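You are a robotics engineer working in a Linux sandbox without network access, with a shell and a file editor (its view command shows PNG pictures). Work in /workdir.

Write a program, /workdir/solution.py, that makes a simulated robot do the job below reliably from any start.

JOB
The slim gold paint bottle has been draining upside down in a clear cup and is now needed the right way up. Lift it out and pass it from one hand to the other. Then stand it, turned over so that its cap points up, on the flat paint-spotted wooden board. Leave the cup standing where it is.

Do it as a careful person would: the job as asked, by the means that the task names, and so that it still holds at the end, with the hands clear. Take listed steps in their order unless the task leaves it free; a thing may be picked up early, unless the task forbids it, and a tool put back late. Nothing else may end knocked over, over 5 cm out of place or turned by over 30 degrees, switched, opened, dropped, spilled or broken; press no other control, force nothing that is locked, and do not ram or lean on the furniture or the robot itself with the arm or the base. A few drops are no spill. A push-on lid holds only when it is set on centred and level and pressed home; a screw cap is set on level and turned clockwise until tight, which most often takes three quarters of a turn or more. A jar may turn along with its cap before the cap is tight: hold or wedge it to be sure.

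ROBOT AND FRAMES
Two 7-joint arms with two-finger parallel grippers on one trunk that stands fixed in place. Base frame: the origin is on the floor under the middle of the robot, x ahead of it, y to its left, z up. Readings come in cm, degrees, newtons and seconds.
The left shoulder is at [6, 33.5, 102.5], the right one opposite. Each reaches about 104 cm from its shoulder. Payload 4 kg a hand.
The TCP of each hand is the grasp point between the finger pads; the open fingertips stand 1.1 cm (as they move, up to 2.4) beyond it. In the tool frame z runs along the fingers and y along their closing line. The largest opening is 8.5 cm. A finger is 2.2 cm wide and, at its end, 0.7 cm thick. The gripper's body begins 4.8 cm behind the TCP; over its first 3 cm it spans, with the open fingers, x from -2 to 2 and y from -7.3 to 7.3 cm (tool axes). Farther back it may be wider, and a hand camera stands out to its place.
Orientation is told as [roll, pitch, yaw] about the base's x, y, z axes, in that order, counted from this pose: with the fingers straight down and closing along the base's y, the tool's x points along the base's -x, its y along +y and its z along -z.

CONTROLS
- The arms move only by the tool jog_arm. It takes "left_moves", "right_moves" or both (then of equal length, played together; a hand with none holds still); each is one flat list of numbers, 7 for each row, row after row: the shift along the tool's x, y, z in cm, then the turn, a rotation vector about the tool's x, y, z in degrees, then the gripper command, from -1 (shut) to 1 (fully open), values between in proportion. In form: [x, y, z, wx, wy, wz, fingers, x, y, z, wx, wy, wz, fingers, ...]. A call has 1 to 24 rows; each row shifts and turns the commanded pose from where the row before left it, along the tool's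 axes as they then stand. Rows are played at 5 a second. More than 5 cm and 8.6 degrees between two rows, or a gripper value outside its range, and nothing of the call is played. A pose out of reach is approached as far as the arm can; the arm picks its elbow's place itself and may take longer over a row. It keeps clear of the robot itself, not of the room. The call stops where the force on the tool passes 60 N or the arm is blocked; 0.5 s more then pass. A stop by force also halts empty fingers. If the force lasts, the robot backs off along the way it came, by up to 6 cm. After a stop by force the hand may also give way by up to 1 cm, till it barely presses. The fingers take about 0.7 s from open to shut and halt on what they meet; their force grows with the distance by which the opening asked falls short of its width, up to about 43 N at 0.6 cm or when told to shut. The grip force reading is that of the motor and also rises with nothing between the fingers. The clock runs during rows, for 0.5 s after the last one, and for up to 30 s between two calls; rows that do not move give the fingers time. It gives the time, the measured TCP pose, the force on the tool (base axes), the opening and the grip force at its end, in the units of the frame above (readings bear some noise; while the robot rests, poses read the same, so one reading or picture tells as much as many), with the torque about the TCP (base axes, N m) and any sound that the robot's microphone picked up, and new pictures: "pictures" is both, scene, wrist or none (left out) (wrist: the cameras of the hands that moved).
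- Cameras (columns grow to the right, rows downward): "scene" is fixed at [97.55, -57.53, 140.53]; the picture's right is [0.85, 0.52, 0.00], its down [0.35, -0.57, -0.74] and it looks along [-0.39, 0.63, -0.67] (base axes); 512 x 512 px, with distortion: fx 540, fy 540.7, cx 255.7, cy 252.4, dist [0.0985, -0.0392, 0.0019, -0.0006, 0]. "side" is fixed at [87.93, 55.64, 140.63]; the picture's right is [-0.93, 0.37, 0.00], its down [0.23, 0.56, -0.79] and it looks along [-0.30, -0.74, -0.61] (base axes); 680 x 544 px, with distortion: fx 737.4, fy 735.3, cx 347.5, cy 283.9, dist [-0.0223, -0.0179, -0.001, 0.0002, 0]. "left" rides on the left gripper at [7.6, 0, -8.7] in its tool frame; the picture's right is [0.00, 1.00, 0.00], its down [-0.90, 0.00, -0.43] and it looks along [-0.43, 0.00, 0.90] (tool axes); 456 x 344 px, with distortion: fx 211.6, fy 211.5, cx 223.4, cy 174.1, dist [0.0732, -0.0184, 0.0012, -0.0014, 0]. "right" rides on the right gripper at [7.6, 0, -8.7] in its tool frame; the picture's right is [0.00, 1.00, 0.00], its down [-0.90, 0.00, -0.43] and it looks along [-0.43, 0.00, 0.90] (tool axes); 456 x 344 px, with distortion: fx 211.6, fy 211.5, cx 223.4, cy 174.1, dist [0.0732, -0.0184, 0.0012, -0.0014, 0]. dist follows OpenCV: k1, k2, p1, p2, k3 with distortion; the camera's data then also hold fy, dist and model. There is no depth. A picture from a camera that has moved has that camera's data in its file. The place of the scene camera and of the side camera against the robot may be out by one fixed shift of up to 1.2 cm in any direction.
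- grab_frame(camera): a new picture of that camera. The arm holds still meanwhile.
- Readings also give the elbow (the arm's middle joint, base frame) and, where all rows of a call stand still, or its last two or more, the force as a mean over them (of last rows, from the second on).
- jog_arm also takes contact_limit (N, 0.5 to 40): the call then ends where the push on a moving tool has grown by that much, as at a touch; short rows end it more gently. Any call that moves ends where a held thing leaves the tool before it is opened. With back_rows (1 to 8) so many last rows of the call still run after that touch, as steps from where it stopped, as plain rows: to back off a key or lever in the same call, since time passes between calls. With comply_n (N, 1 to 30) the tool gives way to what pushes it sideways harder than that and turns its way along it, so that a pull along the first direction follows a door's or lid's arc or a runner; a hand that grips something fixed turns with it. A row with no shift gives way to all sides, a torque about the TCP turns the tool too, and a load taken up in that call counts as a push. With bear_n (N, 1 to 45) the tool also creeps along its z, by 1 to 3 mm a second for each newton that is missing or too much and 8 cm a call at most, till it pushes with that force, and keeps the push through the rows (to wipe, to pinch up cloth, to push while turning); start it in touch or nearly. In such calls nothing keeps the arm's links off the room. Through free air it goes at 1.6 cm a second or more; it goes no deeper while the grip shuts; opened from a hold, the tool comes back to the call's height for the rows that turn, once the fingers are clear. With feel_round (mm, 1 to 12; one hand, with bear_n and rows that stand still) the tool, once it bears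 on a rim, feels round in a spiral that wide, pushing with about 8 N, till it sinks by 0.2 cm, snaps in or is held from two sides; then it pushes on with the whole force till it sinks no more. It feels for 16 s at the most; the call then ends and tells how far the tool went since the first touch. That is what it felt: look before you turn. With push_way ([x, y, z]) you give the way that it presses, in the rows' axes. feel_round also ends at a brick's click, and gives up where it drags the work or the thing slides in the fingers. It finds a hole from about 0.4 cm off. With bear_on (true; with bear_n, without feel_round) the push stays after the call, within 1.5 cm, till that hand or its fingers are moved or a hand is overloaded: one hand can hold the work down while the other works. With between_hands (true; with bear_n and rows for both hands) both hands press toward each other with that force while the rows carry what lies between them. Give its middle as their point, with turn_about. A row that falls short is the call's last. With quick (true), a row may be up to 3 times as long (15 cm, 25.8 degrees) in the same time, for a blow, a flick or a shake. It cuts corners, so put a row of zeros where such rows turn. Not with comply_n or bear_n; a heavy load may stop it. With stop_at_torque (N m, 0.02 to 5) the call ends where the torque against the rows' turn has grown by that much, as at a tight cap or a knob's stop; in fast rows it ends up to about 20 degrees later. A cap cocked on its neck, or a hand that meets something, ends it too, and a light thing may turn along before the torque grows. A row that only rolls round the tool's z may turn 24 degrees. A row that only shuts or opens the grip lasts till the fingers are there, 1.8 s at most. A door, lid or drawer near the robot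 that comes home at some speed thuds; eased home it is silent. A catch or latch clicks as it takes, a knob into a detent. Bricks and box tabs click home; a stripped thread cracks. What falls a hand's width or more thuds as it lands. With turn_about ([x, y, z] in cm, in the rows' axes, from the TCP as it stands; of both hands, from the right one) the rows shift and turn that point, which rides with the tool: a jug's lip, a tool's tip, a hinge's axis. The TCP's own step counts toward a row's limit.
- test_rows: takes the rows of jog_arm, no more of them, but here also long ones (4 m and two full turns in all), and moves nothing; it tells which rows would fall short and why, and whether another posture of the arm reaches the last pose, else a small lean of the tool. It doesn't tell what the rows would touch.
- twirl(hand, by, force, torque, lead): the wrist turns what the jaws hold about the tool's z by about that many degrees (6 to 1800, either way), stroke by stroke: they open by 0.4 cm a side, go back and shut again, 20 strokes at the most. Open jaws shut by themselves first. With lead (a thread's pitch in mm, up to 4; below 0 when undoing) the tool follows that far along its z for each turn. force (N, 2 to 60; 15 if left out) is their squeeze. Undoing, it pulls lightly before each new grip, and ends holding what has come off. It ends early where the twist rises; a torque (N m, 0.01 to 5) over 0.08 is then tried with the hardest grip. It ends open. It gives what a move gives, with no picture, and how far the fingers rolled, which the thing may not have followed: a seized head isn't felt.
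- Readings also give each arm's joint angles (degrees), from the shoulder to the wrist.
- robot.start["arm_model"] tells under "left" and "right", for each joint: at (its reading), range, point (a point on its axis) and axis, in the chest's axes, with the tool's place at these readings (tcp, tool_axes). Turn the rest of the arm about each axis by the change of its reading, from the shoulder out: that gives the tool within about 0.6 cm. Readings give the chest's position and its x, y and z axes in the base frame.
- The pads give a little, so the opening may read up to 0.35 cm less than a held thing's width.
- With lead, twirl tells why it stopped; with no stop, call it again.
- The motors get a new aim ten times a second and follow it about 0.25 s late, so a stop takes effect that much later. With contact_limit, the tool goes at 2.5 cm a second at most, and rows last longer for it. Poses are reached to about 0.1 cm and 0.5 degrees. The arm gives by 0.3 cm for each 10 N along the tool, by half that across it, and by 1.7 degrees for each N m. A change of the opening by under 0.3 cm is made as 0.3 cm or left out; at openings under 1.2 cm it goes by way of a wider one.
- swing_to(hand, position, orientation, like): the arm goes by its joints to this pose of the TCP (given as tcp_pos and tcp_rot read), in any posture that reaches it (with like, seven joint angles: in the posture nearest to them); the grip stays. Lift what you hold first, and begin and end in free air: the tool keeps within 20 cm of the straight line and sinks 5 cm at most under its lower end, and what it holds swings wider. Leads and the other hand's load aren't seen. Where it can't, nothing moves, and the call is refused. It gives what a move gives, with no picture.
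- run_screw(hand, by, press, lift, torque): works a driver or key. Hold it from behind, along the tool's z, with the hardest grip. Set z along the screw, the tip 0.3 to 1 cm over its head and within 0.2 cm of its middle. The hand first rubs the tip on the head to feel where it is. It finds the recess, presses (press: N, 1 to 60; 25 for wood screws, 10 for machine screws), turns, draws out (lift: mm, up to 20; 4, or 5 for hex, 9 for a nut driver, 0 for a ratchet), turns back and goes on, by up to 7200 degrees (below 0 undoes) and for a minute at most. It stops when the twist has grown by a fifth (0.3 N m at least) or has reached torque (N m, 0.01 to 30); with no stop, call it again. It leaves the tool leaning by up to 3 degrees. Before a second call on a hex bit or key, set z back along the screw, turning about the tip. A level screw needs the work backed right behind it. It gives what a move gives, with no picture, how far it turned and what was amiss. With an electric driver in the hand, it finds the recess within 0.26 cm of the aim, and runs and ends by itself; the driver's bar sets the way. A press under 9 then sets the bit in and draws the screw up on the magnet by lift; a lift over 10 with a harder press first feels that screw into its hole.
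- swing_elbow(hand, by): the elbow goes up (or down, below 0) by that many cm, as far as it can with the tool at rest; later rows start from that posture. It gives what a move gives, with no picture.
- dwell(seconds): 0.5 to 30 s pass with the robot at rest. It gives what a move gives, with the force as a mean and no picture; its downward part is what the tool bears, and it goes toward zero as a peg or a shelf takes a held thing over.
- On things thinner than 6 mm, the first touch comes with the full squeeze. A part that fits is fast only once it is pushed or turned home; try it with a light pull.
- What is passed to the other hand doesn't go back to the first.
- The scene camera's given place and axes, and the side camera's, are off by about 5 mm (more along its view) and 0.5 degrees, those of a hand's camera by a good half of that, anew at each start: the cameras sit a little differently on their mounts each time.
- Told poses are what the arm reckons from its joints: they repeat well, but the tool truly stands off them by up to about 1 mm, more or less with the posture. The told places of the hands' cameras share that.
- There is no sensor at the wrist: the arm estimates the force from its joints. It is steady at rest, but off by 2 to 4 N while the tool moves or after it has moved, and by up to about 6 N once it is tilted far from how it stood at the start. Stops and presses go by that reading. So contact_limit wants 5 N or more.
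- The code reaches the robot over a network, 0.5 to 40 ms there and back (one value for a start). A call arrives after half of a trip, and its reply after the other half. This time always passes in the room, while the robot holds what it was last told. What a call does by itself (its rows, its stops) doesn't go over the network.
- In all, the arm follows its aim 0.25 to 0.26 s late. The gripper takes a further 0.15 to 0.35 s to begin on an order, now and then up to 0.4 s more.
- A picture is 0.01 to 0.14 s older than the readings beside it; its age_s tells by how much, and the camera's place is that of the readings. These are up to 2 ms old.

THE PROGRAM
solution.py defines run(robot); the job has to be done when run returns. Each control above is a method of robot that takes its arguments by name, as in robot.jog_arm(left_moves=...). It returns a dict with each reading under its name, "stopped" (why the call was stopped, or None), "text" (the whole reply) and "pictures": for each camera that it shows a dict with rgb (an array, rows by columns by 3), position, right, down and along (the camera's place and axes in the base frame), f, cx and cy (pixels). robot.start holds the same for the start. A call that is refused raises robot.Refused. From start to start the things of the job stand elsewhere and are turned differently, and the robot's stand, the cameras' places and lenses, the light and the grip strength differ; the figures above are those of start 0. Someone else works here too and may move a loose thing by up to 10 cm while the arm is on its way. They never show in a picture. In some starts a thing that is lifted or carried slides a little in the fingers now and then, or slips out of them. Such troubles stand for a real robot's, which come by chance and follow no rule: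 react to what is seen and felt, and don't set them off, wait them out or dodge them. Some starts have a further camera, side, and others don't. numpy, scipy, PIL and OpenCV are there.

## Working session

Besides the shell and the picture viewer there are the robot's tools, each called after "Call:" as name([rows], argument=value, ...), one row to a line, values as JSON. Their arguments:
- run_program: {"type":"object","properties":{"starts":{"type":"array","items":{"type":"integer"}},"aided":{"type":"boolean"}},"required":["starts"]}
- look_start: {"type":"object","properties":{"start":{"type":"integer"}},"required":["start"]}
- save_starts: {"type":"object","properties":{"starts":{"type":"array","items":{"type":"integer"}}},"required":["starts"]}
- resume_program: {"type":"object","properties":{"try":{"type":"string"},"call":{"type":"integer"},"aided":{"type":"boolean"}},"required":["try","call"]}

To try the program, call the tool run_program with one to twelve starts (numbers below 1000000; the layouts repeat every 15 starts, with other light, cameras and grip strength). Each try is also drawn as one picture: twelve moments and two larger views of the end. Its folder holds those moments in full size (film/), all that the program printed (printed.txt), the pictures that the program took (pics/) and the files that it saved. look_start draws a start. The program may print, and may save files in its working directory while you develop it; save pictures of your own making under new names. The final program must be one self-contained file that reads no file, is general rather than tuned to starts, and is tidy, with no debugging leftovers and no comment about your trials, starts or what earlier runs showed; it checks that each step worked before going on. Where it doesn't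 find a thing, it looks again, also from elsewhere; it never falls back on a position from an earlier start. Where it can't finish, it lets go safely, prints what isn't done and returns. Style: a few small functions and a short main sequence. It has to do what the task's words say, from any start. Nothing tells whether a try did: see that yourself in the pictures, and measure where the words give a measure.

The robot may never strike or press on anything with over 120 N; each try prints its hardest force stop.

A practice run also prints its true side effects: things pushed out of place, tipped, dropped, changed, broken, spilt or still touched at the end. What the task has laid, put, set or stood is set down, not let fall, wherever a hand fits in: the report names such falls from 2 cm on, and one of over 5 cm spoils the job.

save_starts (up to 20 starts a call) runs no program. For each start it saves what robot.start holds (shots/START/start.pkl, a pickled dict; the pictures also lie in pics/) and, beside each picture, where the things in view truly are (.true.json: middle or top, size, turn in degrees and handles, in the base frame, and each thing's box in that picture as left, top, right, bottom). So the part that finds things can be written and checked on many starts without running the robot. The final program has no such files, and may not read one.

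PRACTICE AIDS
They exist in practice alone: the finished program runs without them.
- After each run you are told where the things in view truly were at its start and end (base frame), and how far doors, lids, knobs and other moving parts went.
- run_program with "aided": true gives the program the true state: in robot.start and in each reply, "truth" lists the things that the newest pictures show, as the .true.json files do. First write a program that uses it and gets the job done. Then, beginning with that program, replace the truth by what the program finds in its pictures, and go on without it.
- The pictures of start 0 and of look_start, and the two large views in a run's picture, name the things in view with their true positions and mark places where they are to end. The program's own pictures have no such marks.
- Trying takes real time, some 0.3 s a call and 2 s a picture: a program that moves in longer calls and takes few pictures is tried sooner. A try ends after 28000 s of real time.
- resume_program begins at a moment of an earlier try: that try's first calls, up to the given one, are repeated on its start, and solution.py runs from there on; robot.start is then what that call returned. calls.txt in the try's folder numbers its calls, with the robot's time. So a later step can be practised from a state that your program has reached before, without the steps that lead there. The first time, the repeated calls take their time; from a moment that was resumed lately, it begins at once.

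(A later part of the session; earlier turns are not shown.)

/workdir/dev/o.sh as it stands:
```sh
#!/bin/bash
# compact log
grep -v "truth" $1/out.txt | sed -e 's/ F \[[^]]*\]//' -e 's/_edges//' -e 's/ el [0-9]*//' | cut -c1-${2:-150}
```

Call:
run_program(starts=[36,41,43,45,51,52,53], aided=true)

```text
start 36: the program ran to its end; ended at 228 s after 140 calls; force stops 0; side effects: none; picture: runs/025_start36/film.png
truly, at the start (base frame, cm): gold paint bottle middle [84.2, 8.9, 86.4], turned -54.0 degrees; drying board middle [75.1, -7.5, 76.3], turned 111.0 degrees
truly, at the end (base frame, cm): gold paint bottle middle [75.1, -7.5, 84.3], turned -1.0 degrees; drying board middle [75.1, -7.5, 76.3], turned 111.0 degrees; gold paint bottle cap middle [75.1, -7.5, 92.7], turned -1.0 degrees; clear drip cup middle [85.0, 10.0, 81.0], turned -90.0 degrees; single doorway tile middle [98.0, -22.5, 78.9], turned -90.0 degrees; grey floor tile middle [98.0, -31.0, 76.4], turned -85.0 degrees
Trouble: the bottle has left the right hand
Trouble: the bottle cannot be stood on the board with this grip
Done: the bottle has changed hands and stands cap up on the board.

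start 41: the program ran to its end; ended at 168 s after 106 calls; force stops 0; side effects: gold paint was dropped, not set down; picture: runs/025_start41/film.png
truly, at the start (base frame, cm): gold paint bottle middle [79.2, 8.9, 86.4], turned -54.0 degrees; drying board middle [72.9, -2.7, 76.3], turned 95.0 degrees; clear drip cup middle [80.0, 10.0, 81.0], turned -90.0 degrees; gold paint bottle cap middle [79.9, 9.8, 78.1], turned -54.0 degrees
truly, at the end (base frame, cm): gold paint bottle middle [73.3, -3.2, 84.3], turned 73.0 degrees; drying board middle [72.9, -2.7, 76.3], turned 95.0 degrees; gold paint bottle cap middle [73.3, -3.2, 92.7], turned 73.0 degrees; clear drip cup middle [80.0, 10.0, 81.0], turned -90.0 degrees; single doorway tile middle [93.0, -22.5, 78.9], turned -90.0 degrees; grey floor tile middle [93.0, -31.0, 76.4], turned -85.0 degrees; yellow stippling brush middle [100.2, -7.4, 76.4], turned -6.0 degrees; rough plaster cast middle [96.0, 10.0, 76.6], turned -90.0 degrees; red basecoat brush middle [101.5, -13.2, 76.4], turned 5.0 degrees; primed floor tile middle [101.5, -23.0, 76.4], turned -89.0 degrees
Trouble: the bottle has left the right hand
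Done: the bottle has changed hands and stands cap up on the board.

start 43: the program ran to its end; ended at 288 s after 151 calls; force stops 0; side effects: none; picture: runs/025_start43/film.png
truly, at the start (base frame, cm): gold paint bottle middle [79.2, 3.9, 86.4], turned -54.0 degrees; drying board middle [71.5, -33.3, 76.3], turned 10.0 degrees; clear drip cup middle [80.0, 5.0, 81.0], turned -90.0 degrees; gold paint bottle cap middle [79.9, 4.8, 78.1], turned -54.0 degrees
truly, at the end (base frame, cm): gold paint bottle middle [71.4, -33.6, 84.3], turned -174.0 degrees; drying board middle [71.5, -33.3, 76.3], turned 10.0 degrees; gold paint bottle cap middle [71.4, -33.6, 92.7], turned -174.0 degrees; single doorway tile middle [93.2, -27.5, 78.9], turned -93.0 degrees; grey floor tile middle [93.0, -36.0, 76.4], turned -85.0 degrees; clear drip cup middle [80.0, 5.0, 81.0], turned -90.0 degrees; primed floor tile middle [101.5, -28.0, 76.4], turned -89.0 degrees; bare floor tile middle [101.5, -36.0, 76.3], turned -93.0 degrees
Trouble: the bottle has left the left hand
Trouble: no hand can get at the bottle
Trouble: the grip leaves no room for the other hand
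Done: the bottle has changed hands and stands cap up on the board.

start 45: the program ran to its end; ended at 232 s after 144 calls; force stops 0; side effects: none; picture: runs/025_start45/film.png
truly, at the start (base frame, cm): gold paint bottle middle [84.2, 13.8, 86.4], turned -54.0 degrees; drying board middle [82.5, -16.5, 76.3], turned -4.0 degrees
truly, at the end (base frame, cm): gold paint bottle middle [82.3, -16.5, 84.3], turned -37.0 degrees; drying board middle [82.5, -16.7, 76.3], turned -3.0 degrees; gold paint bottle cap middle [82.3, -16.5, 92.7], turned -37.0 degrees; clear drip cup middle [85.0, 15.0, 81.0], turned -90.0 degrees; grey floor tile middle [98.0, -26.0, 76.4], turned -85.0 degrees; single doorway tile middle [98.0, -17.5, 78.9], turned -90.0 degrees; bare floor tile middle [106.5, -26.0, 76.3], turned -93.0 degrees; primed floor tile middle [106.5, -18.0, 76.4], turned -89.0 degrees; red basecoat brush middle [106.5, -8.2, 76.4], turned 5.0 degrees; rough plaster cast middle [101.0, 15.0, 76.6], turned -90.0 degrees; yellow stippling brush middle [105.2, -2.4, 76.4], turned -6.0 degrees
Trouble: the bottle has left the right hand
Trouble: the bottle cannot be stood on the board with this grip
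Done: the bottle has changed hands and stands cap up on the board.

start 51: the program ran to its end; ended at 112 s after 72 calls; force stops 0; side effects: none; picture: runs/025_start51/film.png
truly, at the start (base frame, cm): gold paint bottle middle [84.2, 8.8, 86.4], turned -54.0 degrees; drying board middle [75.1, -7.5, 76.3], turned 111.0 degrees; clear drip cup middle [85.0, 10.0, 81.0], turned -90.0 degrees; gold paint bottle cap middle [84.9, 9.8, 78.1], turned -54.0 degrees
truly, at the end (base frame, cm): gold paint bottle middle [75.2, -7.5, 84.3], turned -64.0 degrees; drying board middle [75.1, -7.5, 76.3], turned 111.0 degrees; gold paint bottle cap middle [75.2, -7.5, 92.7], turned -64.0 degrees; clear drip cup middle [85.0, 10.0, 81.0], turned -90.0 degrees; single doorway tile middle [98.0, -22.5, 78.9], turned -90.0 degrees; grey floor tile middle [98.0, -31.0, 76.4], turned -85.0 degrees
Done: the bottle has changed hands and stands cap up on the board.

start 52: the program ran to its end; ended at 152 s after 102 calls; force stops 0; side effects: gold paint was dropped, not set down; picture: runs/025_start52/film.png
truly, at the start (base frame, cm): gold paint bottle middle [74.2, 13.8, 86.4], turned -54.0 degrees; drying board middle [71.5, -25.5, 76.3], turned 32.0 degrees
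truly, at the end (base frame, cm): gold paint bottle middle [71.6, -25.5, 84.3], turned -51.0 degrees; drying board middle [71.5, -25.5, 76.3], turned 32.0 degrees; gold paint bottle cap middle [71.6, -25.5, 92.7], turned -51.0 degrees; grey floor tile middle [88.0, -26.0, 76.4], turned -85.0 degrees; clear drip cup middle [75.0, 15.0, 81.0], turned -90.0 degrees; single doorway tile middle [88.0, -17.5, 78.9], turned -90.0 degrees; bare floor tile middle [96.5, -26.0, 76.3], turned -93.0 degrees; primed floor tile middle [96.5, -18.0, 76.4], turned -89.0 degrees; earth stone paint bottle cap middle [102.8, -38.6, 87.0], turned -98.0 degrees; earth stone paint bottle middle [102.8, -38.6, 81.1], turned -98.0 degrees
Trouble: the bottle has left the right hand
Done: the bottle has changed hands and stands cap up on the board.

start 53: the program ran to its end; ended at 178 s after 103 calls; force stops 0; side effects: dry brush was pushed out of place; picture: runs/025_start53/film.png
truly, at the start (base frame, cm): gold paint bottle middle [74.2, 8.8, 86.4], turned -54.0 degrees; drying board middle [64.0, -6.1, 76.3], turned 139.0 degrees; clear drip cup middle [75.0, 10.0, 81.0], turned -90.0 degrees; gold paint bottle cap middle [74.9, 9.8, 78.1], turned -54.0 degrees
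truly, at the end (base frame, cm): gold paint bottle middle [64.1, -6.0, 84.3], turned 30.0 degrees; drying board middle [64.0, -6.1, 76.3], turned 139.0 degrees; gold paint bottle cap middle [64.1, -6.0, 92.7], turned 30.0 degrees; clear drip cup middle [75.0, 10.0, 81.0], turned -90.0 degrees; grey floor tile middle [88.0, -31.0, 76.4], turned -85.0 degrees; single doorway tile middle [88.0, -22.5, 78.9], turned -90.0 degrees; rough plaster cast middle [91.0, 10.0, 76.6], turned -90.0 degrees
Trouble: the bottle has left the left hand
Done: the bottle has changed hands and stands cap up on the board.
```

```bash
cd /workdir && dev/o.sh runs/025_start51 130 | head -42; echo; dev/o.sh runs/025_start53 130 | sed -n 14,42p
```

```text
PLAN [['drop', 'left', 3]]
5 swing l t 3.9 [67.19, 31.89, 104.03] w 8.5 0.1 [-28, 29, -47, 88, 40, 45, 92]  
6 swing l t 7.2 [74.41, 34.49, 103.03] w 8.5 0.0 [-48, 43, -60, 96, 62, 11, 40]  
7 swing l t 11.8 [67.34, 29.44, 99.0] w 8.5 0.1 [-52, 53, -44, 102, 105, -40, -38]  
8 swing r t 16.1 [61.5, -19.66, 108.16] w 8.5 0.1 [-32, 23, -58, 94, 24, 39, 79]  
9 swing r t 21.0 [67.34, -10.46, 98.97] w 8.5 0.0 [-30, 51, -46, 110, 58, -32, -3]  
   fit bottle [83.75  8.99 87.68  0.09  0.14 -1.11] [0.39 0.39] others [0.39 0.32 0.32 0.14 0.14]
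14 swing l t 28.2 [74.22, 15.69, 93.87] w 8.5 0.0 [-29, 60, -44, 106, 38, -34, 25]  
   fit bottle [83.81  8.73 87.45  0.14  0.11 -1.22] [0.48 0.3 ] others [0.39 0.34 0.34 0.11 0.11]
19 jog_a l t 34.4 [79.74, 11.46, 91.65] w 7.63 0.1 [-22, 67, -44, 94, 39, -33, 25]  
   fit bottle [83.95  8.61 87.22  0.13  0.09 -1.05] [0.49 0.24] others [0.37 0.31 0.31 0.14 0.14]
24 jog_a l t 39.8 [83.52, 8.38, 90.41] w 7.63 0.0 [-17, 71, -44, 84, 41, -29, 23]  
25 jog_a l t 41.5 [83.52, 8.37, 90.43] w 4.41 44.8 [-17, 71, -44, 84, 41, -29, 23]  
26 jog_a l t 43.5 [83.49, 8.45, 104.02] w 4.41 44.6 [-20, 58, -51, 84, 40, -17, 16]  
   fit bottle [ 83.7    8.77 101.42   0.08   0.12  -0.99] [0.35] others [0.35 0.35 0.35]
28 swing r t 46.8 [65.64, -29.46, 98.96] w 8.5 0.1 [-53, 52, -44, 105, 103, -41, -36]  
29 swing l t 50.7 [82.61, 1.93, 105.99] w 4.41 45.0 [-16, 62, -54, 82, 43, -20, -45]  
30 swing l t 54.4 [82.08, -4.07, 105.03] w 4.41 44.4 [-12, 70, -58, 78, 45, -25, -102]  
### DROP left
33 swing l t 62.1 [82.3, -9.47, 100.95] w 4.2 44.5 [-7, 81, -62, 71, 55, -29, -165]  
34 jog_a l t 63.6 [82.24, -9.49, 92.04] w 4.2 44.0 [-8, 96, -71, 67, 66, -26, -159]  
   fit bottle [ 82.69 -10.01  95.83   0.08  -0.09   0.99] [0.49] others [0.49 0.49 0.49]
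36 jog_a r t 71.0 [76.99, -17.79, 100.83] w 7.73 0.1 [-31, 54, -40, 86, 104, -33, -58]  
   fit bottle [ 82.72 -10.07  95.73   0.08  -0.1    0.99] [0.53] others [0.53 0.53 0.53]
38 jog_a r t 75.8 [82.94, -10.34, 97.87] w 7.73 0.1 [-19, 61, -38, 74, 104, -28, -61]  
39 jog_a r t 78.0 [83.04, -10.55, 97.88] w 4.38 43.4 [-19, 61, -38, 73, 104, -29, -61]  
40 jog_a l t 79.8 [82.25, -9.53, 92.11] w 7.73 0.2 [-8, 96, -71, 67, 66, -26, -159]  
41 jog_a l t 81.7 [70.71, 4.27, 90.48] w 7.73 0.1 [-31, 94, -65, 99, 60, -36, -145]  
42 swing l t 85.3 [69.69, 16.11, 97.71] w 7.73 0.1 [-42, 72, -54, 103, 81, -38, -91]  
43 swing l t 88.7 [65.66, 29.53, 99.05] w 7.73 0.0 [-53, 52, -43, 105, 103, -41, -36]  
   fit board [ 74.97  -6.94 111.18] [0.39] others [0.21]
47 swing r t 92.8 [79.94, -6.46, 102.15] w 4.38 43.2 [-18, 57, -42, 88, 59, -29, -17]  
48 swing r t 95.8 [74.99, -7.22, 97.82] w 4.38 43.1 [-16, 52, -44, 103, 13, -29, 27]  
49 swing l t 99.0 [58.31, 13.05, 98.98] w 7.73 0.0 [-37, 45, -45, 127, 54, -41, 5]  
   fit bottle [74.86 -7.34 94.84  0.    0.    1.  ] [0.44] others [0.44 0.44 0.44]
   fit board [ 74.97  -7.52 110.9 ] [0.42] others [0.21]
54 jog_a r t 101.8 [75.16, -7.4, 88.56] w 4.38 43.1 [-15, 64, -41, 103, 17, -39, 30]  
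   fit bottle [75.02 -7.48 85.59 -0.   -0.01  1.  ] [0.36] others [0.36 0.36 0.36]
   fit board [ 74.93  -7.48 110.49] [0.36] others [0.16]
59 jog_a r t 104.8 [75.15, -7.35, 86.44] w 4.38 42.5 [-14, 66, -40, 102, 18, -41, 31] STOP stopped in row 8 (right hand): the forc
   fit bottle [75.02 -7.43 83.72 -0.   -0.01  1.  ] [0.31] others [0.31 0.31 0.31]
   fit board [ 74.94  -7.47 110.65] [0.39] others [0.17]

26 jog_a l t 42.4 [73.74, 8.55, 104.03] w 4.35 30.4 [-23, 49, -50, 104, 24, -28, 27]  
   fit bottle [ 73.89   9.11 100.16   0.08   0.11  -0.99] [0.36] others [0.36 0.36 0.34]
28 swing r t 45.9 [55.43, -29.2, 98.98] w 8.53 0.0 [-63, 46, -44, 122, 96, -44, -22]  
29 swing l t 49.9 [73.18, 2.72, 105.96] w 4.35 30.8 [-18, 51, -50, 103, 26, -35, -36]  
30 swing l t 53.7 [72.69, -3.25, 105.03] w 4.33 28.9 [-12, 58, -50, 100, 29, -42, -96]  
31 swing l t 57.6 [72.06, -9.16, 100.98] w 4.28 27.2 [-5, 68, -46, 94, 37, -51, -160]  
### DROP left
34 jog_a l t 63.8 [72.08, -9.2, 91.97] w 0.0 24.2 [-5, 80, -46, 91, 43, -54, -155]  
35 jog_a l t 65.9 [72.02, -9.25, 92.04] w 7.67 0.0 [-5, 80, -46, 91, 43, -54, -155]  
36 jog_a l t 67.3 [64.37, -0.01, 90.98] w 7.67 0.0 [-16, 79, -43, 111, 48, -64, -150]  
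37 jog_a l t 68.4 [64.34, -0.05, 98.98] w 7.67 0.0 [-18, 68, -48, 114, 42, -60, -152]  
38 jog_a r t 69.9 [55.41, -29.13, 99.02] w 7.72 0.0 [-63, 46, -44, 122, 96, -44, -22]  
39 swing l t 74.0 [62.57, 13.8, 102.72] w 7.67 0.0 [-40, 58, -47, 117, 70, -51, -88]  
40 swing l t 77.9 [57.24, 29.12, 99.01] w 7.67 0.1 [-61, 47, -44, 119, 97, -44, -25]  
41 swing r t 81.2 [57.2, -10.83, 98.98] w 7.72 0.0 [-33, 44, -45, 129, 47, -43, 10]  
   fit bottle [82.59 -8.95 78.69  1.21  0.01 -0.14] [0.33 0.28] others [0.3  0.23 0.16 0.12 0.12]
46 swing r t 88.8 [74.71, -11.42, 98.46] w 7.72 0.0 [-18, 48, -54, 81, 44, 27, 77]  
47 swing r t 93.4 [77.17, -10.96, 91.96] w 7.72 0.0 [7, 66, -44, 26, 36, 82, 154]  
   fit bottle [82.85 -9.62 78.44  1.21 -0.01 -0.06] [0.36 0.53] others [0.44 0.3  0.3  0.3  0.22]
52 jog_a r t 99.8 [78.03, -10.49, 84.38] w 7.72 0.0 [4, 68, -42, 39, 38, 67, 149]  
   fit bottle [82.91 -9.51 78.71  1.14  0.01  0.04] [0.4  0.49] others [0.44 0.29 0.26 0.22 0.22]
57 jog_a r t 105.2 [79.19, -9.66, 79.58] w 7.72 0.1 [3, 69, -40, 49, 41, 53, 145]  
58 jog_a r t 107.4 [79.19, -9.67, 79.62] w 4.4 29.6 [3, 69, -40, 49, 41, 53, 145]  
59 jog_a r t 109.7 [72.54, -9.63, 92.88] w 4.4 30.0 [0, 53, -43, 61, 37, 58, 141]  
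   fit bottle [76.42 -9.43 92.11  1.    0.02  0.02] [0.46] others [0.46 0.46 0.46]
61 swing l t 113.4 [55.46, 10.75, 98.99] w 7.67 0.0 [-34, 43, -45, 132, 46, -44, 11]  
62 swing r t 118.3 [72.31, -9.25, 97.9] w 4.35 30.3 [-13, 48, -54, 76, 43, 41, 61]  
63 swing r t 123.0 [72.26, -7.89, 99.9] w 4.35 29.7 [-23, 49, -60, 89, 47, 17, -18]  
64 swing r t 127.3 [71.51, -7.01, 101.99] w 4.35 29.6 [-30, 56, -61, 100, 43, -11, -85]  
```

View /workdir/runs/025_start53/film.png

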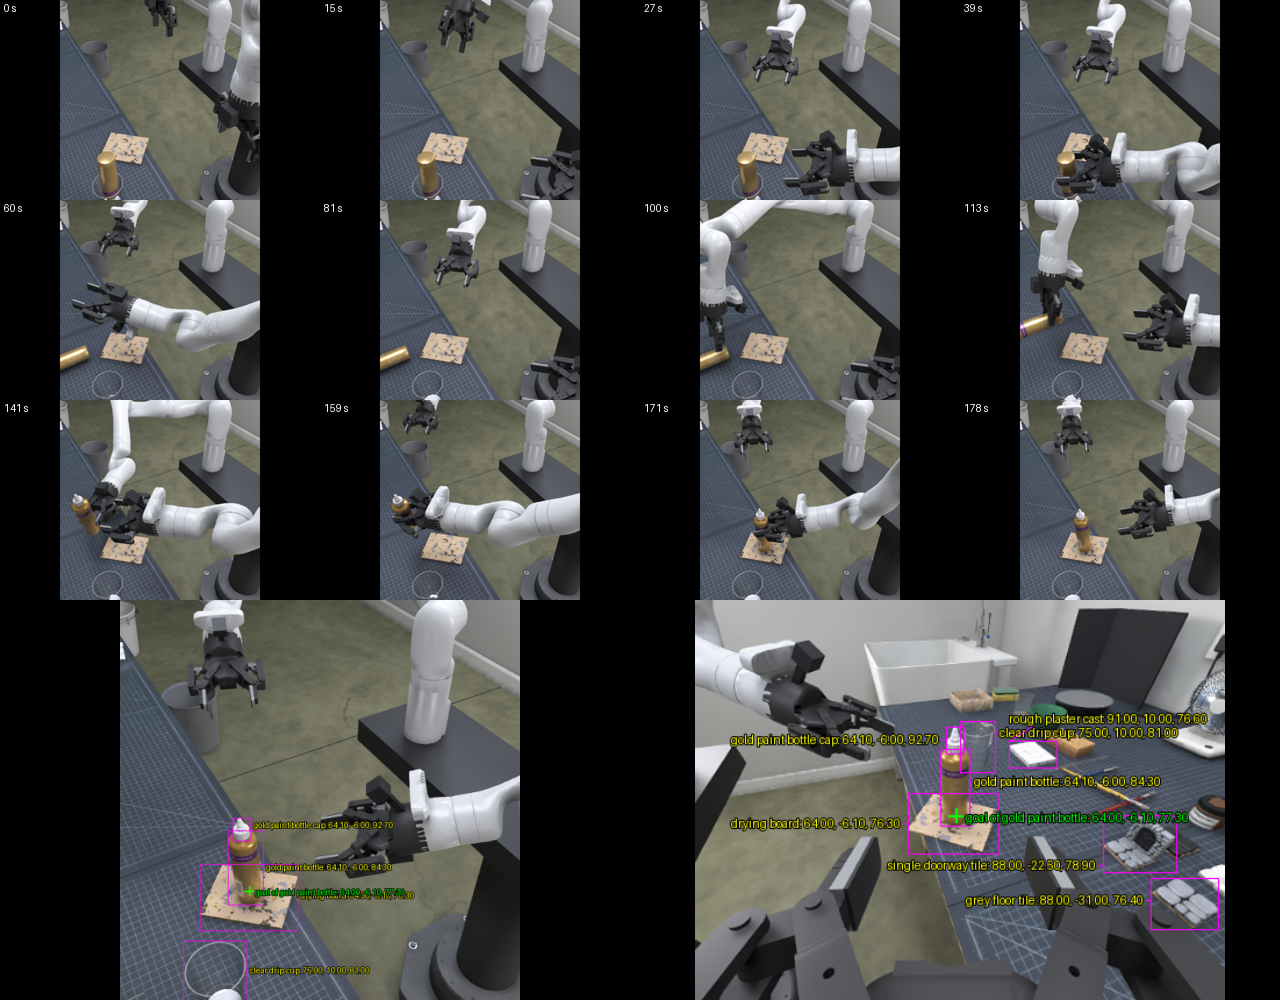

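```bash
cd /workdir && cp main.py dev/main_v4.py && cp main.py solution.py && python - <<'EOF'
import ast,re
s=open('solution.py').read(); t=ast.parse(s)
names=[n.name for n in ast.walk(t) if isinstance(n,(ast.FunctionDef,ast.ClassDef))]+[x.id for n in t.body if isinstance(n,ast.Assign) for tt in n.targets for x in ast.walk(tt) if isinstance(x,ast.Name)]
print('unused:',[n for n in names if len(re.findall(r'\b'+n+r'\b',s))<2])
print('lines',s.count('\n'),'max',max(map(len,s.split('\n'))), 'open(' in s, 'truth' in s)
EOF
```

```text
unused: ['__init__']
lines 524 max 119 False False
```

Call:
run_program(starts=[600000,61216,902,450003,7204,83015,120006,3307,940508,26109,515110,1511])

```text
start 600000: the program ran to its end; ended at 116 s after 70 calls; force stops 0; side effects: none; picture: runs/026_start600000/film.png
truly, at the start (base frame, cm): gold paint bottle middle [84.2, 13.8, 86.4], turned -54.0 degrees; drying board middle [82.5, -16.5, 76.3], turned -4.0 degrees
truly, at the end (base frame, cm): gold paint bottle middle [82.3, -16.3, 84.3], turned -50.0 degrees; drying board middle [82.5, -16.5, 76.3], turned -4.0 degrees; gold paint bottle cap middle [82.3, -16.3, 92.7], turned -50.0 degrees; clear drip cup middle [85.0, 15.0, 81.0], turned -90.0 degrees; grey floor tile middle [98.0, -26.0, 76.4], turned -85.0 degrees; single doorway tile middle [98.0, -17.5, 78.9], turned -90.0 degrees; bare floor tile middle [106.5, -26.0, 76.3], turned -93.0 degrees; primed floor tile middle [106.5, -18.0, 76.4], turned -89.0 degrees; red basecoat brush middle [106.5, -8.2, 76.4], turned 5.0 degrees; rough plaster cast middle [101.0, 15.0, 76.6], turned -90.0 degrees; yellow stippling brush middle [105.2, -2.4, 76.4], turned -6.0 degrees; earth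 stone paint bottle cap middle [112.8, -38.6, 87.0], turned -98.0 degrees
Done: the bottle has changed hands and stands cap up on the board.

start 61216: the program ran to its end; ended at 109 s after 69 calls; force stops 0; side effects: none; picture: runs/026_start61216/film.png
truly, at the start (base frame, cm): gold paint bottle middle [79.2, 13.8, 86.4], turned -54.0 degrees; drying board middle [74.3, -15.1, 76.3], turned -106.0 degrees; clear drip cup middle [80.0, 15.0, 81.0], turned -90.0 degrees; gold paint bottle cap middle [79.9, 14.8, 78.1], turned -54.0 degrees
truly, at the end (base frame, cm): gold paint bottle middle [74.0, -14.7, 84.3], turned -61.0 degrees; drying board middle [74.3, -15.1, 76.3], turned -106.0 degrees; gold paint bottle cap middle [74.0, -14.7, 92.7], turned -61.0 degrees; clear drip cup middle [79.9, 14.9, 81.0], turned -90.0 degrees; grey floor tile middle [93.0, -26.0, 76.4], turned -85.0 degrees; single doorway tile middle [93.0, -17.5, 78.9], turned -90.0 degrees; bare floor tile middle [101.5, -26.0, 76.3], turned -93.0 degrees; primed floor tile middle [101.5, -18.0, 76.4], turned -89.0 degrees; red basecoat brush middle [101.5, -8.2, 76.4], turned 5.0 degrees
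Done: the bottle has changed hands and stands cap up on the board.

start 902: the program ran to its end; ended at 110 s after 69 calls; force stops 0; side effects: none; picture: runs/026_start902/film.png
truly, at the start (base frame, cm): gold paint bottle middle [79.2, 8.9, 86.4], turned -54.0 degrees; drying board middle [75.9, -19.0, 76.3], turned 83.0 degrees; clear drip cup middle [80.0, 10.0, 81.0], turned -90.0 degrees; gold paint bottle cap middle [79.9, 9.8, 78.1], turned -54.0 degrees
truly, at the end (base frame, cm): gold paint bottle middle [75.8, -19.1, 84.3], turned -50.0 degrees; drying board middle [75.9, -19.0, 76.3], turned 82.0 degrees; gold paint bottle cap middle [75.8, -19.1, 92.7], turned -50.0 degrees; clear drip cup middle [80.0, 10.0, 81.0], turned -90.0 degrees; grey floor tile middle [93.0, -31.0, 76.4], turned -85.0 degrees; single doorway tile middle [93.0, -22.5, 78.9], turned -90.0 degrees; primed floor tile middle [101.5, -23.0, 76.4], turned -89.0 degrees; bare floor tile middle [101.5, -31.0, 76.3], turned -93.0 degrees; red basecoat brush middle [101.5, -13.2, 76.4], turned 5.0 degrees; rough plaster cast middle [96.0, 10.0, 76.6], turned -90.0 degrees; yellow stippling brush middle [100.2, -7.4, 76.4], turned -6.0 degrees
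Done: the bottle has changed hands and stands cap up on the board.

start 450003: the program ran to its end; ended at 105 s after 68 calls; force stops 0; side effects: none; picture: runs/026_start450003/film.png
truly, at the start (base frame, cm): gold paint bottle middle [74.2, 3.8, 86.4], turned -54.0 degrees; drying board middle [65.3, -18.9, 76.3], turned 167.0 degrees; clear drip cup middle [75.0, 5.0, 81.0], turned -90.0 degrees; grey floor tile middle [88.0, -36.0, 76.4], turned -85.0 degrees; gold paint bottle cap middle [74.9, 4.8, 78.1], turned -54.0 degrees; single doorway tile middle [88.0, -27.5, 78.9], turned -90.0 degrees
truly, at the end (base frame, cm): gold paint bottle middle [65.3, -18.8, 84.3], turned -62.0 degrees; drying board middle [65.3, -18.9, 76.3], turned 167.0 degrees; gold paint bottle cap middle [65.3, -18.8, 92.7], turned -62.0 degrees; clear drip cup middle [75.0, 5.0, 81.0], turned -90.0 degrees; single doorway tile middle [88.0, -27.5, 78.9], turned -90.0 degrees; grey floor tile middle [88.0, -36.0, 76.4], turned -85.0 degrees; rough plaster cast middle [91.0, 5.0, 76.6], turned -90.0 degrees; primed floor tile middle [96.5, -28.0, 76.4], turned -89.0 degrees
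Done: the bottle has changed hands and stands cap up on the board.

start 7204: the program ran to its end; ended at 108 s after 69 calls; force stops 0; side effects: none; picture: runs/026_start7204/film.png
truly, at the start (base frame, cm): gold paint bottle middle [79.2, 8.8, 86.4], turned -54.0 degrees; drying board middle [71.5, -17.8, 76.3], turned -55.0 degrees
truly, at the end (base frame, cm): gold paint bottle middle [71.5, -17.7, 84.3], turned -50.0 degrees; drying board middle [71.5, -17.8, 76.3], turned -55.0 degrees; gold paint bottle cap middle [71.5, -17.7, 92.7], turned -50.0 degrees; clear drip cup middle [80.0, 10.0, 81.0], turned -90.0 degrees; single doorway tile middle [93.0, -22.5, 78.9], turned -90.0 degrees; grey floor tile middle [93.0, -31.0, 76.4], turned -85.0 degrees; primed floor tile middle [101.5, -23.0, 76.4], turned -89.0 degrees; bare floor tile middle [101.5, -31.0, 76.3], turned -93.0 degrees
Done: the bottle has changed hands and stands cap up on the board.

start 83015: the program ran to its end; ended at 108 s after 69 calls; force stops 0; side effects: none; picture: runs/026_start83015/film.png
truly, at the start (base frame, cm): gold paint bottle middle [84.2, 8.8, 86.4], turned -54.0 degrees; drying board middle [85.5, -15.2, 76.3], turned -96.0 degrees
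truly, at the end (base frame, cm): gold paint bottle middle [85.7, -15.4, 84.3], turned -50.0 degrees; drying board middle [85.5, -15.2, 76.3], turned -96.0 degrees; gold paint bottle cap middle [85.7, -15.4, 92.7], turned -50.0 degrees; clear drip cup middle [85.0, 10.0, 81.0], turned -90.0 degrees; single doorway tile middle [98.0, -22.5, 78.9], turned -90.0 degrees; grey floor tile middle [98.0, -31.0, 76.4], turned -85.0 degrees; primed floor tile middle [106.5, -23.0, 76.4], turned -89.0 degrees; bare floor tile middle [106.5, -31.0, 76.3], turned -93.0 degrees; red basecoat brush middle [106.5, -13.2, 76.4], turned 5.0 degrees; yellow stippling brush middle [105.2, -7.4, 76.4], turned -6.0 degrees; rough plaster cast middle [101.0, 10.0, 76.6], turned -90.0 degrees; blue mop brush middle [107.2, -2.8, 76.4], turned 1.0 degrees; brown paint pot lid middle [116.5, -21.2, 79.9], turned -90.0 degrees; stirring rod middle [106.5, 2.5, 76.3], turned 0.0 degrees; earth stone paint bottle cap middle [112.8, -43.6, 87.0], turned -98.0 degrees; black ink pot lid middle [116.5, -30.0, 79.9], turned -90.0 degrees
Done: the bottle has changed hands and stands cap up on the board.

start 120006: the program ran to its end; ended at 116 s after 70 calls; force stops 0; side effects: none; picture: runs/026_start120006/film.png
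truly, at the start (base frame, cm): gold paint bottle middle [84.2, 8.8, 86.4], turned -54.0 degrees; drying board middle [75.1, -7.5, 76.3], turned 111.0 degrees; clear drip cup middle [85.0, 10.0, 81.0], turned -90.0 degrees; gold paint bottle cap middle [84.9, 9.8, 78.1], turned -54.0 degrees
truly, at the end (base frame, cm): gold paint bottle middle [75.1, -7.5, 84.3], turned -51.0 degrees; drying board middle [75.1, -7.5, 76.3], turned 111.0 degrees; gold paint bottle cap middle [75.1, -7.5, 92.7], turned -51.0 degrees; clear drip cup middle [85.1, 10.1, 81.0], turned -90.0 degrees; single doorway tile middle [98.0, -22.5, 78.9], turned -90.0 degrees; grey floor tile middle [98.0, -31.0, 76.4], turned -85.0 degrees
Done: the bottle has changed hands and stands cap up on the board.

start 3307: the program ran to its end; ended at 108 s after 70 calls; force stops 0; side effects: none; picture: runs/026_start3307/film.png
truly, at the start (base frame, cm): gold paint bottle middle [74.2, 13.8, 86.4], turned -54.0 degrees; drying board middle [71.5, -25.5, 76.3], turned 32.0 degrees; clear drip cup middle [75.0, 15.0, 81.0], turned -90.0 degrees; gold paint bottle cap middle [74.9, 14.8, 78.1], turned -54.0 degrees
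truly, at the end (base frame, cm): gold paint bottle middle [71.2, -24.9, 84.3], turned -50.0 degrees; drying board middle [71.5, -25.5, 76.3], turned 32.0 degrees; gold paint bottle cap middle [71.2, -24.9, 92.7], turned -50.0 degrees; grey floor tile middle [88.0, -26.0, 76.4], turned -85.0 degrees; clear drip cup middle [75.1, 15.1, 81.0], turned -90.0 degrees; single doorway tile middle [88.0, -17.5, 78.9], turned -90.0 degrees; bare floor tile middle [96.5, -26.0, 76.3], turned -93.0 degrees; primed floor tile middle [96.5, -18.0, 76.4], turned -89.0 degrees; earth stone paint bottle cap middle [102.8, -38.6, 87.0], turned -98.0 degrees; earth stone paint bottle middle [102.8, -38.6, 81.1], turned -98.0 degrees
Done: the bottle has changed hands and stands cap up on the board.

start 940508: the program ran to its end; ended at 106 s after 69 calls; force stops 0; side effects: none; picture: runs/026_start940508/film.png
truly, at the start (base frame, cm): gold paint bottle middle [74.2, 8.8, 86.4], turned -54.0 degrees; drying board middle [64.0, -6.1, 76.3], turned 139.0 degrees; clear drip cup middle [75.0, 10.0, 81.0], turned -90.0 degrees; gold paint bottle cap middle [74.9, 9.8, 78.1], turned -54.0 degrees
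truly, at the end (base frame, cm): gold paint bottle middle [63.9, -6.4, 84.3], turned -50.0 degrees; drying board middle [64.0, -6.1, 76.3], turned 139.0 degrees; gold paint bottle cap middle [63.9, -6.4, 92.7], turned -50.0 degrees; clear drip cup middle [75.0, 10.0, 81.0], turned -90.0 degrees; single doorway tile middle [88.0, -22.5, 78.9], turned -90.0 degrees; grey floor tile middle [88.0, -31.0, 76.4], turned -85.0 degrees; rough plaster cast middle [91.0, 10.0, 76.6], turned -90.0 degrees
Done: the bottle has changed hands and stands cap up on the board.

start 26109: the program ran to its end; ended at 113 s after 68 calls; force stops 0; side effects: none; picture: runs/026_start26109/film.png
truly, at the start (base frame, cm): gold paint bottle middle [74.2, 3.8, 86.4], turned -54.0 degrees; drying board middle [74.0, -31.3, 76.3], turned -150.0 degrees; clear drip cup middle [75.0, 5.0, 81.0], turned -90.0 degrees; gold paint bottle cap middle [74.9, 4.8, 78.1], turned -54.0 degrees; grey floor tile middle [88.0, -36.0, 76.4], turned -85.0 degrees
truly, at the end (base frame, cm): gold paint bottle middle [73.8, -30.9, 84.3], turned -53.0 degrees; drying board middle [74.0, -31.3, 76.3], turned -150.0 degrees; gold paint bottle cap middle [73.8, -30.9, 92.7], turned -53.0 degrees; grey floor tile middle [88.0, -36.0, 76.4], turned -85.0 degrees; clear drip cup middle [75.0, 5.0, 81.0], turned -90.0 degrees; single doorway tile middle [88.0, -27.5, 78.9], turned -90.0 degrees; bare floor tile middle [96.5, -36.0, 76.3], turned -93.0 degrees; primed floor tile middle [96.5, -28.0, 76.4], turned -89.0 degrees; earth stone paint bottle cap middle [102.8, -48.6, 87.0], turned -98.0 degrees; earth stone paint bottle middle [102.8, -48.6, 81.1], turned -98.0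 degrees; red basecoat brush middle [96.5, -18.2, 76.4], turned 5.0 degrees; rough plaster cast middle [91.0, 5.0, 76.6], turned -90.0 degrees; yellow stippling brush middle [95.2, -12.4, 76.4], turned -6.0 degrees
Done: the bottle has changed hands and stands cap up on the board.

start 515110: the program ran to its end; ended at 107 s after 69 calls; force stops 0; side effects: none; picture: runs/026_start515110/film.png
truly, at the start (base frame, cm): gold paint bottle middle [79.2, 13.9, 86.4], turned -54.0 degrees; drying board middle [71.6, -12.6, 76.3], turned -10.0 degrees
truly, at the end (base frame, cm): gold paint bottle middle [71.3, -12.3, 84.3], turned -50.0 degrees; drying board middle [71.6, -12.6, 76.3], turned -10.0 degrees; gold paint bottle cap middle [71.3, -12.3, 92.7], turned -50.0 degrees; clear drip cup middle [80.0, 15.0, 81.0], turned -90.0 degrees; single doorway tile middle [93.0, -17.5, 78.9], turned -90.0 degrees; grey floor tile middle [93.0, -26.0, 76.4], turned -85.0 degrees; primed floor tile middle [101.5, -18.0, 76.4], turned -89.0 degrees; bare floor tile middle [101.5, -26.0, 76.3], turned -93.0 degrees
Done: the bottle has changed hands and stands cap up on the board.

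start 1511: the program ran to its end; ended at 111 s after 70 calls; force stops 0; side effects: none; picture: runs/026_start1511/film.png
truly, at the start (base frame, cm): gold paint bottle middle [79.2, 8.9, 86.4], turned -54.0 degrees; drying board middle [72.9, -2.7, 76.3], turned 95.0 degrees; clear drip cup middle [80.0, 10.0, 81.0], turned -90.0 degrees; gold paint bottle cap middle [79.9, 9.8, 78.1], turned -54.0 degrees
truly, at the end (base frame, cm): gold paint bottle middle [72.7, -2.4, 84.3], turned -49.0 degrees; drying board middle [72.9, -2.7, 76.3], turned 95.0 degrees; gold paint bottle cap middle [72.7, -2.4, 92.7], turned -49.0 degrees; clear drip cup middle [80.0, 10.0, 81.0], turned -90.0 degrees; single doorway tile middle [93.0, -22.5, 78.9], turned -90.0 degrees; grey floor tile middle [93.0, -31.0, 76.4], turned -85.0 degrees; rough plaster cast middle [96.0, 10.0, 76.6], turned -90.0 degrees; yellow stippling brush middle [100.2, -7.4, 76.4], turned -6.0 degrees; red basecoat brush middle [101.5, -13.2, 76.4], turned 5.0 degrees; stirring rod middle [101.5, 2.5, 76.3], turned 0.0 degrees; primed floor tile middle [101.5, -23.0, 76.4], turned -89.0 degrees; blue mop brush middle [102.2, -2.8, 76.4], turned 1.0 degrees
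Done: the bottle has changed hands and stands cap up on the board.
```

Call:
run_program(starts=[720012,4513,98114,333342,871228,56789,14142,271828,161803,577215,690005,45009])

```text
start 720012: the program ran to its end; ended at 115 s after 70 calls; force stops 0; side effects: none; picture: runs/027_start720012/film.png
truly, at the start (base frame, cm): gold paint bottle middle [84.2, 8.9, 86.4], turned -54.0 degrees; drying board middle [74.9, -23.0, 76.3], turned 78.0 degrees
truly, at the end (base frame, cm): gold paint bottle middle [74.6, -22.8, 84.3], turned -50.0 degrees; drying board middle [74.9, -23.0, 76.3], turned 78.0 degrees; gold paint bottle cap middle [74.6, -22.8, 92.7], turned -50.0 degrees; clear drip cup middle [84.9, 10.0, 81.0], turned -90.0 degrees; grey floor tile middle [98.0, -31.0, 76.4], turned -85.0 degrees; single doorway tile middle [98.0, -22.5, 78.9], turned -90.0 degrees
Done: the bottle has changed hands and stands cap up on the board.

start 4513: the program ran to its end; ended at 111 s after 70 calls; force stops 0; side effects: none; picture: runs/027_start4513/film.png
truly, at the start (base frame, cm): gold paint bottle middle [79.2, 3.8, 86.4], turned -54.0 degrees; drying board middle [71.5, -33.3, 76.3], turned 10.0 degrees
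truly, at the end (base frame, cm): gold paint bottle middle [71.5, -33.4, 84.3], turned -68.0 degrees; drying board middle [71.5, -33.3, 76.3], turned 10.0 degrees; gold paint bottle cap middle [71.5, -33.4, 92.7], turned -68.0 degrees; grey floor tile middle [93.0, -36.0, 76.4], turned -85.0 degrees; clear drip cup middle [80.0, 5.0, 81.0], turned -90.0 degrees; single doorway tile middle [93.0, -27.5, 78.9], turned -90.0 degrees; bare floor tile middle [101.5, -36.0, 76.3], turned -93.0 degrees
Done: the bottle has changed hands and stands cap up on the board.

start 98114: the program ran to its end; ended at 111 s after 69 calls; force stops 0; side effects: none; picture: runs/027_start98114/film.png
truly, at the start (base frame, cm): gold paint bottle middle [79.2, 8.8, 86.4], turned -54.0 degrees; drying board middle [78.3, -14.5, 76.3], turned 129.0 degrees; clear drip cup middle [80.0, 10.0, 81.0], turned -90.0 degrees; gold paint bottle cap middle [79.9, 9.8, 78.1], turned -54.0 degrees
truly, at the end (base frame, cm): gold paint bottle middle [78.0, -14.1, 84.3], turned -51.0 degrees; drying board middle [78.3, -14.5, 76.3], turned 129.0 degrees; gold paint bottle cap middle [78.0, -14.1, 92.7], turned -51.0 degrees; clear drip cup middle [80.0, 10.0, 81.0], turned -90.0 degrees; single doorway tile middle [93.0, -22.5, 78.9], turned -90.0 degrees; grey floor tile middle [93.0, -31.0, 76.4], turned -85.0 degrees; primed floor tile middle [101.5, -23.0, 76.4], turned -89.0 degrees; bare floor tile middle [101.5, -31.0, 76.3], turned -93.0 degrees; red basecoat brush middle [101.5, -13.2, 76.4], turned 5.0 degrees; yellow stippling brush middle [100.2, -7.4, 76.4], turned -6.0 degrees; rough plaster cast middle [96.0, 10.0, 76.6], turned -90.0 degrees; blue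 mop brush middle [102.2, -2.8, 76.4], turned 1.0 degrees; stirring rod middle [101.5, 2.5, 76.3], turned 0.0 degrees
Done: the bottle has changed hands and stands cap up on the board.

start 333342: the program ran to its end; ended at 113 s after 70 calls; force stops 0; side effects: none; picture: runs/027_start333342/film.png
truly, at the start (base frame, cm): gold paint bottle middle [84.2, 8.8, 86.4], turned -54.0 degrees; drying board middle [74.9, -23.0, 76.3], turned 78.0 degrees
truly, at the end (base frame, cm): gold paint bottle middle [74.9, -23.0, 84.3], turned -50.0 degrees; drying board middle [74.9, -23.0, 76.3], turned 78.0 degrees; gold paint bottle cap middle [74.9, -23.0, 92.7], turned -50.0 degrees; clear drip cup middle [85.0, 10.0, 81.0], turned -90.0 degrees; grey floor tile middle [98.0, -31.0, 76.4], turned -85.0 degrees; single doorway tile middle [98.0, -22.5, 78.9], turned -90.0 degrees; bare floor tile middle [106.5, -31.0, 76.3], turned -93.0 degrees
Done: the bottle has changed hands and stands cap up on the board.

start 871228: the program ran to its end; ended at 111 s after 70 calls; force stops 0; side effects: none; picture: runs/027_start871228/film.png
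truly, at the start (base frame, cm): gold paint bottle middle [79.2, 3.8, 86.4], turned -54.0 degrees; drying board middle [71.5, -33.3, 76.3], turned 10.0 degrees; clear drip cup middle [80.0, 5.0, 81.0], turned -90.0 degrees
truly, at the end (base frame, cm): gold paint bottle middle [71.3, -33.1, 84.3], turned -54.0 degrees; drying board middle [71.5, -33.3, 76.3], turned 10.0 degrees; gold paint bottle cap middle [71.3, -33.1, 92.7], turned -54.0 degrees; clear drip cup middle [79.9, 5.0, 81.0], turned -89.0 degrees; grey floor tile middle [93.0, -36.0, 76.4], turned -85.0 degrees; single doorway tile middle [93.0, -27.5, 78.9], turned -90.0 degrees; bare floor tile middle [101.5, -36.0, 76.3], turned -93.0 degrees
Done: the bottle has changed hands and stands cap up on the board.

start 56789: the program ran to its end; ended at 111 s after 69 calls; force stops 0; side effects: none; picture: runs/027_start56789/film.png
truly, at the start (base frame, cm): gold paint bottle middle [79.2, 8.8, 86.4], turned -54.0 degrees; drying board middle [78.3, -14.5, 76.3], turned 129.0 degrees
truly, at the end (base frame, cm): gold paint bottle middle [78.2, -14.3, 84.3], turned -54.0 degrees; drying board middle [78.3, -14.5, 76.3], turned 129.0 degrees; gold paint bottle cap middle [78.2, -14.3, 92.7], turned -54.0 degrees; clear drip cup middle [80.0, 10.0, 81.0], turned -90.0 degrees; single doorway tile middle [93.0, -22.5, 78.9], turned -90.0 degrees; grey floor tile middle [93.0, -31.0, 76.4], turned -85.0 degrees; primed floor tile middle [101.5, -23.0, 76.4], turned -89.0 degrees; bare floor tile middle [101.5, -31.0, 76.3], turned -93.0 degrees; red basecoat brush middle [101.5, -13.2, 76.4], turned 5.0 degrees; yellow stippling brush middle [100.2, -7.4, 76.4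], turned -6.0 degrees; rough plaster cast middle [96.0, 10.0, 76.6], turned -90.0 degrees; blue mop brush middle [102.2, -2.8, 76.4], turned 1.0 degrees; stirring rod middle [101.5, 2.5, 76.3], turned 0.0 degrees
Done: the bottle has changed hands and stands cap up on the board.

start 14142: the program ran to its end; ended at 113 s after 70 calls; force stops 0; side effects: none; picture: runs/027_start14142/film.png
truly, at the start (base frame, cm): gold paint bottle middle [84.2, 8.9, 86.4], turned -54.0 degrees; drying board middle [74.9, -23.0, 76.3], turned 78.0 degrees
truly, at the end (base frame, cm): gold paint bottle middle [75.0, -23.2, 84.3], turned -49.0 degrees; drying board middle [74.9, -23.0, 76.3], turned 78.0 degrees; gold paint bottle cap middle [75.0, -23.2, 92.7], turned -49.0 degrees; clear drip cup middle [85.0, 10.0, 81.0], turned -90.0 degrees; grey floor tile middle [98.0, -31.0, 76.4], turned -85.0 degrees; single doorway tile middle [98.0, -22.5, 78.9], turned -90.0 degrees; bare floor tile middle [106.5, -31.0, 76.3], turned -93.0 degrees
Done: the bottle has changed hands and stands cap up on the board.

start 271828: the program ran to its end; ended at 112 s after 70 calls; force stops 0; side effects: none; picture: runs/027_start271828/film.png
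truly, at the start (base frame, cm): gold paint bottle middle [79.2, 3.8, 86.4], turned -54.0 degrees; drying board middle [71.5, -33.3, 76.3], turned 10.0 degrees; clear drip cup middle [80.0, 5.0, 81.0], turned -90.0 degrees; gold paint bottle cap middle [79.9, 4.8, 78.1], turned -54.0 degrees
truly, at the end (base frame, cm): gold paint bottle middle [71.5, -33.5, 84.3], turned -44.0 degrees; drying board middle [71.5, -33.3, 76.3], turned 10.0 degrees; gold paint bottle cap middle [71.5, -33.5, 92.7], turned -44.0 degrees; grey floor tile middle [93.0, -36.0, 76.4], turned -85.0 degrees; clear drip cup middle [80.0, 5.0, 81.0], turned -90.0 degrees; single doorway tile middle [93.0, -27.5, 78.9], turned -90.0 degrees; bare floor tile middle [101.5, -36.0, 76.3], turned -93.0 degrees
Done: the bottle has changed hands and stands cap up on the board.

start 161803: the program ran to its end; ended at 113 s after 69 calls; force stops 0; side effects: none; picture: runs/027_start161803/film.png
truly, at the start (base frame, cm): gold paint bottle middle [79.2, 3.8, 86.4], turned -54.0 degrees; drying board middle [71.5, -33.3, 76.3], turned 10.0 degrees
truly, at the end (base frame, cm): gold paint bottle middle [71.1, -32.7, 84.3], turned -64.0 degrees; drying board middle [71.5, -33.3, 76.3], turned 10.0 degrees; gold paint bottle cap middle [71.1, -32.7, 92.7], turned -64.0 degrees; clear drip cup middle [80.0, 5.0, 81.0], turned -90.0 degrees; grey floor tile middle [93.0, -36.0, 76.4], turned -85.0 degrees; single doorway tile middle [93.0, -27.5, 78.9], turned -90.0 degrees; bare floor tile middle [101.5, -36.0, 76.3], turned -93.0 degrees
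Done: the bottle has changed hands and stands cap up on the board.

start 577215: the program ran to its end; ended at 115 s after 70 calls; force stops 0; side effects: none; picture: runs/027_start577215/film.png
truly, at the start (base frame, cm): gold paint bottle middle [84.2, 13.8, 86.4], turned -54.0 degrees; drying board middle [82.5, -16.5, 76.3], turned -4.0 degrees; clear drip cup middle [85.0, 15.0, 81.0], turned -90.0 degrees; gold paint bottle cap middle [84.9, 14.8, 78.1], turned -54.0 degrees
truly, at the end (base frame, cm): gold paint bottle middle [82.5, -16.6, 84.3], turned -51.0 degrees; drying board middle [82.5, -16.5, 76.3], turned -4.0 degrees; gold paint bottle cap middle [82.5, -16.6, 92.7], turned -51.0 degrees; clear drip cup middle [85.0, 15.0, 81.0], turned -90.0 degrees; grey floor tile middle [98.0, -26.0, 76.4], turned -85.0 degrees; single doorway tile middle [98.0, -17.5, 78.9], turned -90.0 degrees; bare floor tile middle [106.5, -26.0, 76.3], turned -93.0 degrees; primed floor tile middle [106.5, -18.0, 76.4], turned -89.0 degrees; red basecoat brush middle [106.5, -8.2, 76.4], turned 5.0 degrees; rough plaster cast middle [101.0, 15.0, 76.6], turned -90.0 degrees; yellow stippling brush middle [105.2, -2.4, 76.4], turned -6.0 degrees; earth stone paint bottle cap middle [112.8, -38.6, 87.0], turned -98.0 degrees; earth stone paint bottle middle [112.8, -38.6, 81.1], turned -98.0 degrees
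Done: the bottle has changed hands and stands cap up on the board.

start 690005: the program ran to its end; ended at 109 s after 69 calls; force stops 0; side effects: none; picture: runs/027_start690005/film.png
truly, at the start (base frame, cm): gold paint bottle middle [84.2, 8.8, 86.4], turned -54.0 degrees; drying board middle [85.5, -15.2, 76.3], turned -96.0 degrees
truly, at the end (base frame, cm): gold paint bottle middle [85.7, -15.6, 84.3], turned -51.0 degrees; drying board middle [85.5, -15.2, 76.3], turned -96.0 degrees; gold paint bottle cap middle [85.7, -15.6, 92.7], turned -51.0 degrees; clear drip cup middle [85.0, 9.9, 81.0], turned -90.0 degrees; single doorway tile middle [98.0, -22.5, 78.9], turned -90.0 degrees; grey floor tile middle [98.0, -31.0, 76.4], turned -85.0 degrees; primed floor tile middle [106.5, -23.0, 76.4], turned -89.0 degrees; bare floor tile middle [106.5, -31.0, 76.3], turned -93.0 degrees; red basecoat brush middle [106.5, -13.2, 76.4], turned 5.0 degrees; yellow stippling brush middle [105.2, -7.4, 76.4], turned -6.0 degrees; rough plaster cast middle [101.0, 10.0, 76.6], turned -90.0 degrees; blue mop brush middle [107.2, -2.8, 76.4], turned 1.0 degrees; brown paint pot lid middle [116.5, -21.2, 79.9], turned -90.0 degrees; stirring rod middle [106.5, 2.5, 76.3], turned 0.0 degrees; earth stone paint bottle cap middle [112.8, -43.6, 87.0], turned -98.0 degrees; black ink pot lid middle [116.5, -30.0, 79.9], turned -90.0 degrees
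Done: the bottle has changed hands and stands cap up on the board.

start 45009: the program ran to its end; ended at 437 s after 247 calls; force stops 0; side effects: none; picture: runs/027_start45009/film.png
truly, at the start (base frame, cm): gold paint bottle middle [74.2, 3.9, 86.4], turned -54.0 degrees; drying board middle [74.0, -31.3, 76.3], turned -150.0 degrees
truly, at the end (base frame, cm): gold paint bottle middle [66.7, -14.5, 78.2], turned -3.0 degrees; drying board middle [74.0, -31.3, 76.3], turned -150.0 degrees; gold paint bottle cap middle [67.1, -6.1, 78.1], turned -3.0 degrees; clear drip cup middle [74.9, 4.9, 81.0], turned -90.0 degrees; single doorway tile middle [88.0, -27.5, 78.9], turned -90.0 degrees; rough plaster cast middle [91.0, 5.0, 76.6], turned -90.0 degrees; yellow stippling brush middle [95.2, -12.4, 76.4], turned -6.0 degrees; stirring rod middle [96.5, -2.5, 76.3], turned 0.0 degrees; blue mop brush middle [97.2, -7.8, 76.4], turned 1.0 degrees; red basecoat brush middle [96.5, -18.2, 76.4], turned 5.0 degrees; grey floor tile middle [88.0, -36.0, 76.4], turned -85.0 degrees
Trouble: the bottle cannot be stood on the board with this grip
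Trouble: the bottle cannot be stood on the board with this grip
Trouble: the bottle cannot be stood on the board with this grip
Trouble: the bottle has left the right hand
Trouble: the bottle has left the right hand
Trouble: the bottle cannot be stood on the board with this grip
Trouble: it found no way there; nothing moved
Trouble: the bottle has left the right hand
Not done: the bottle is not standing on the board.
```

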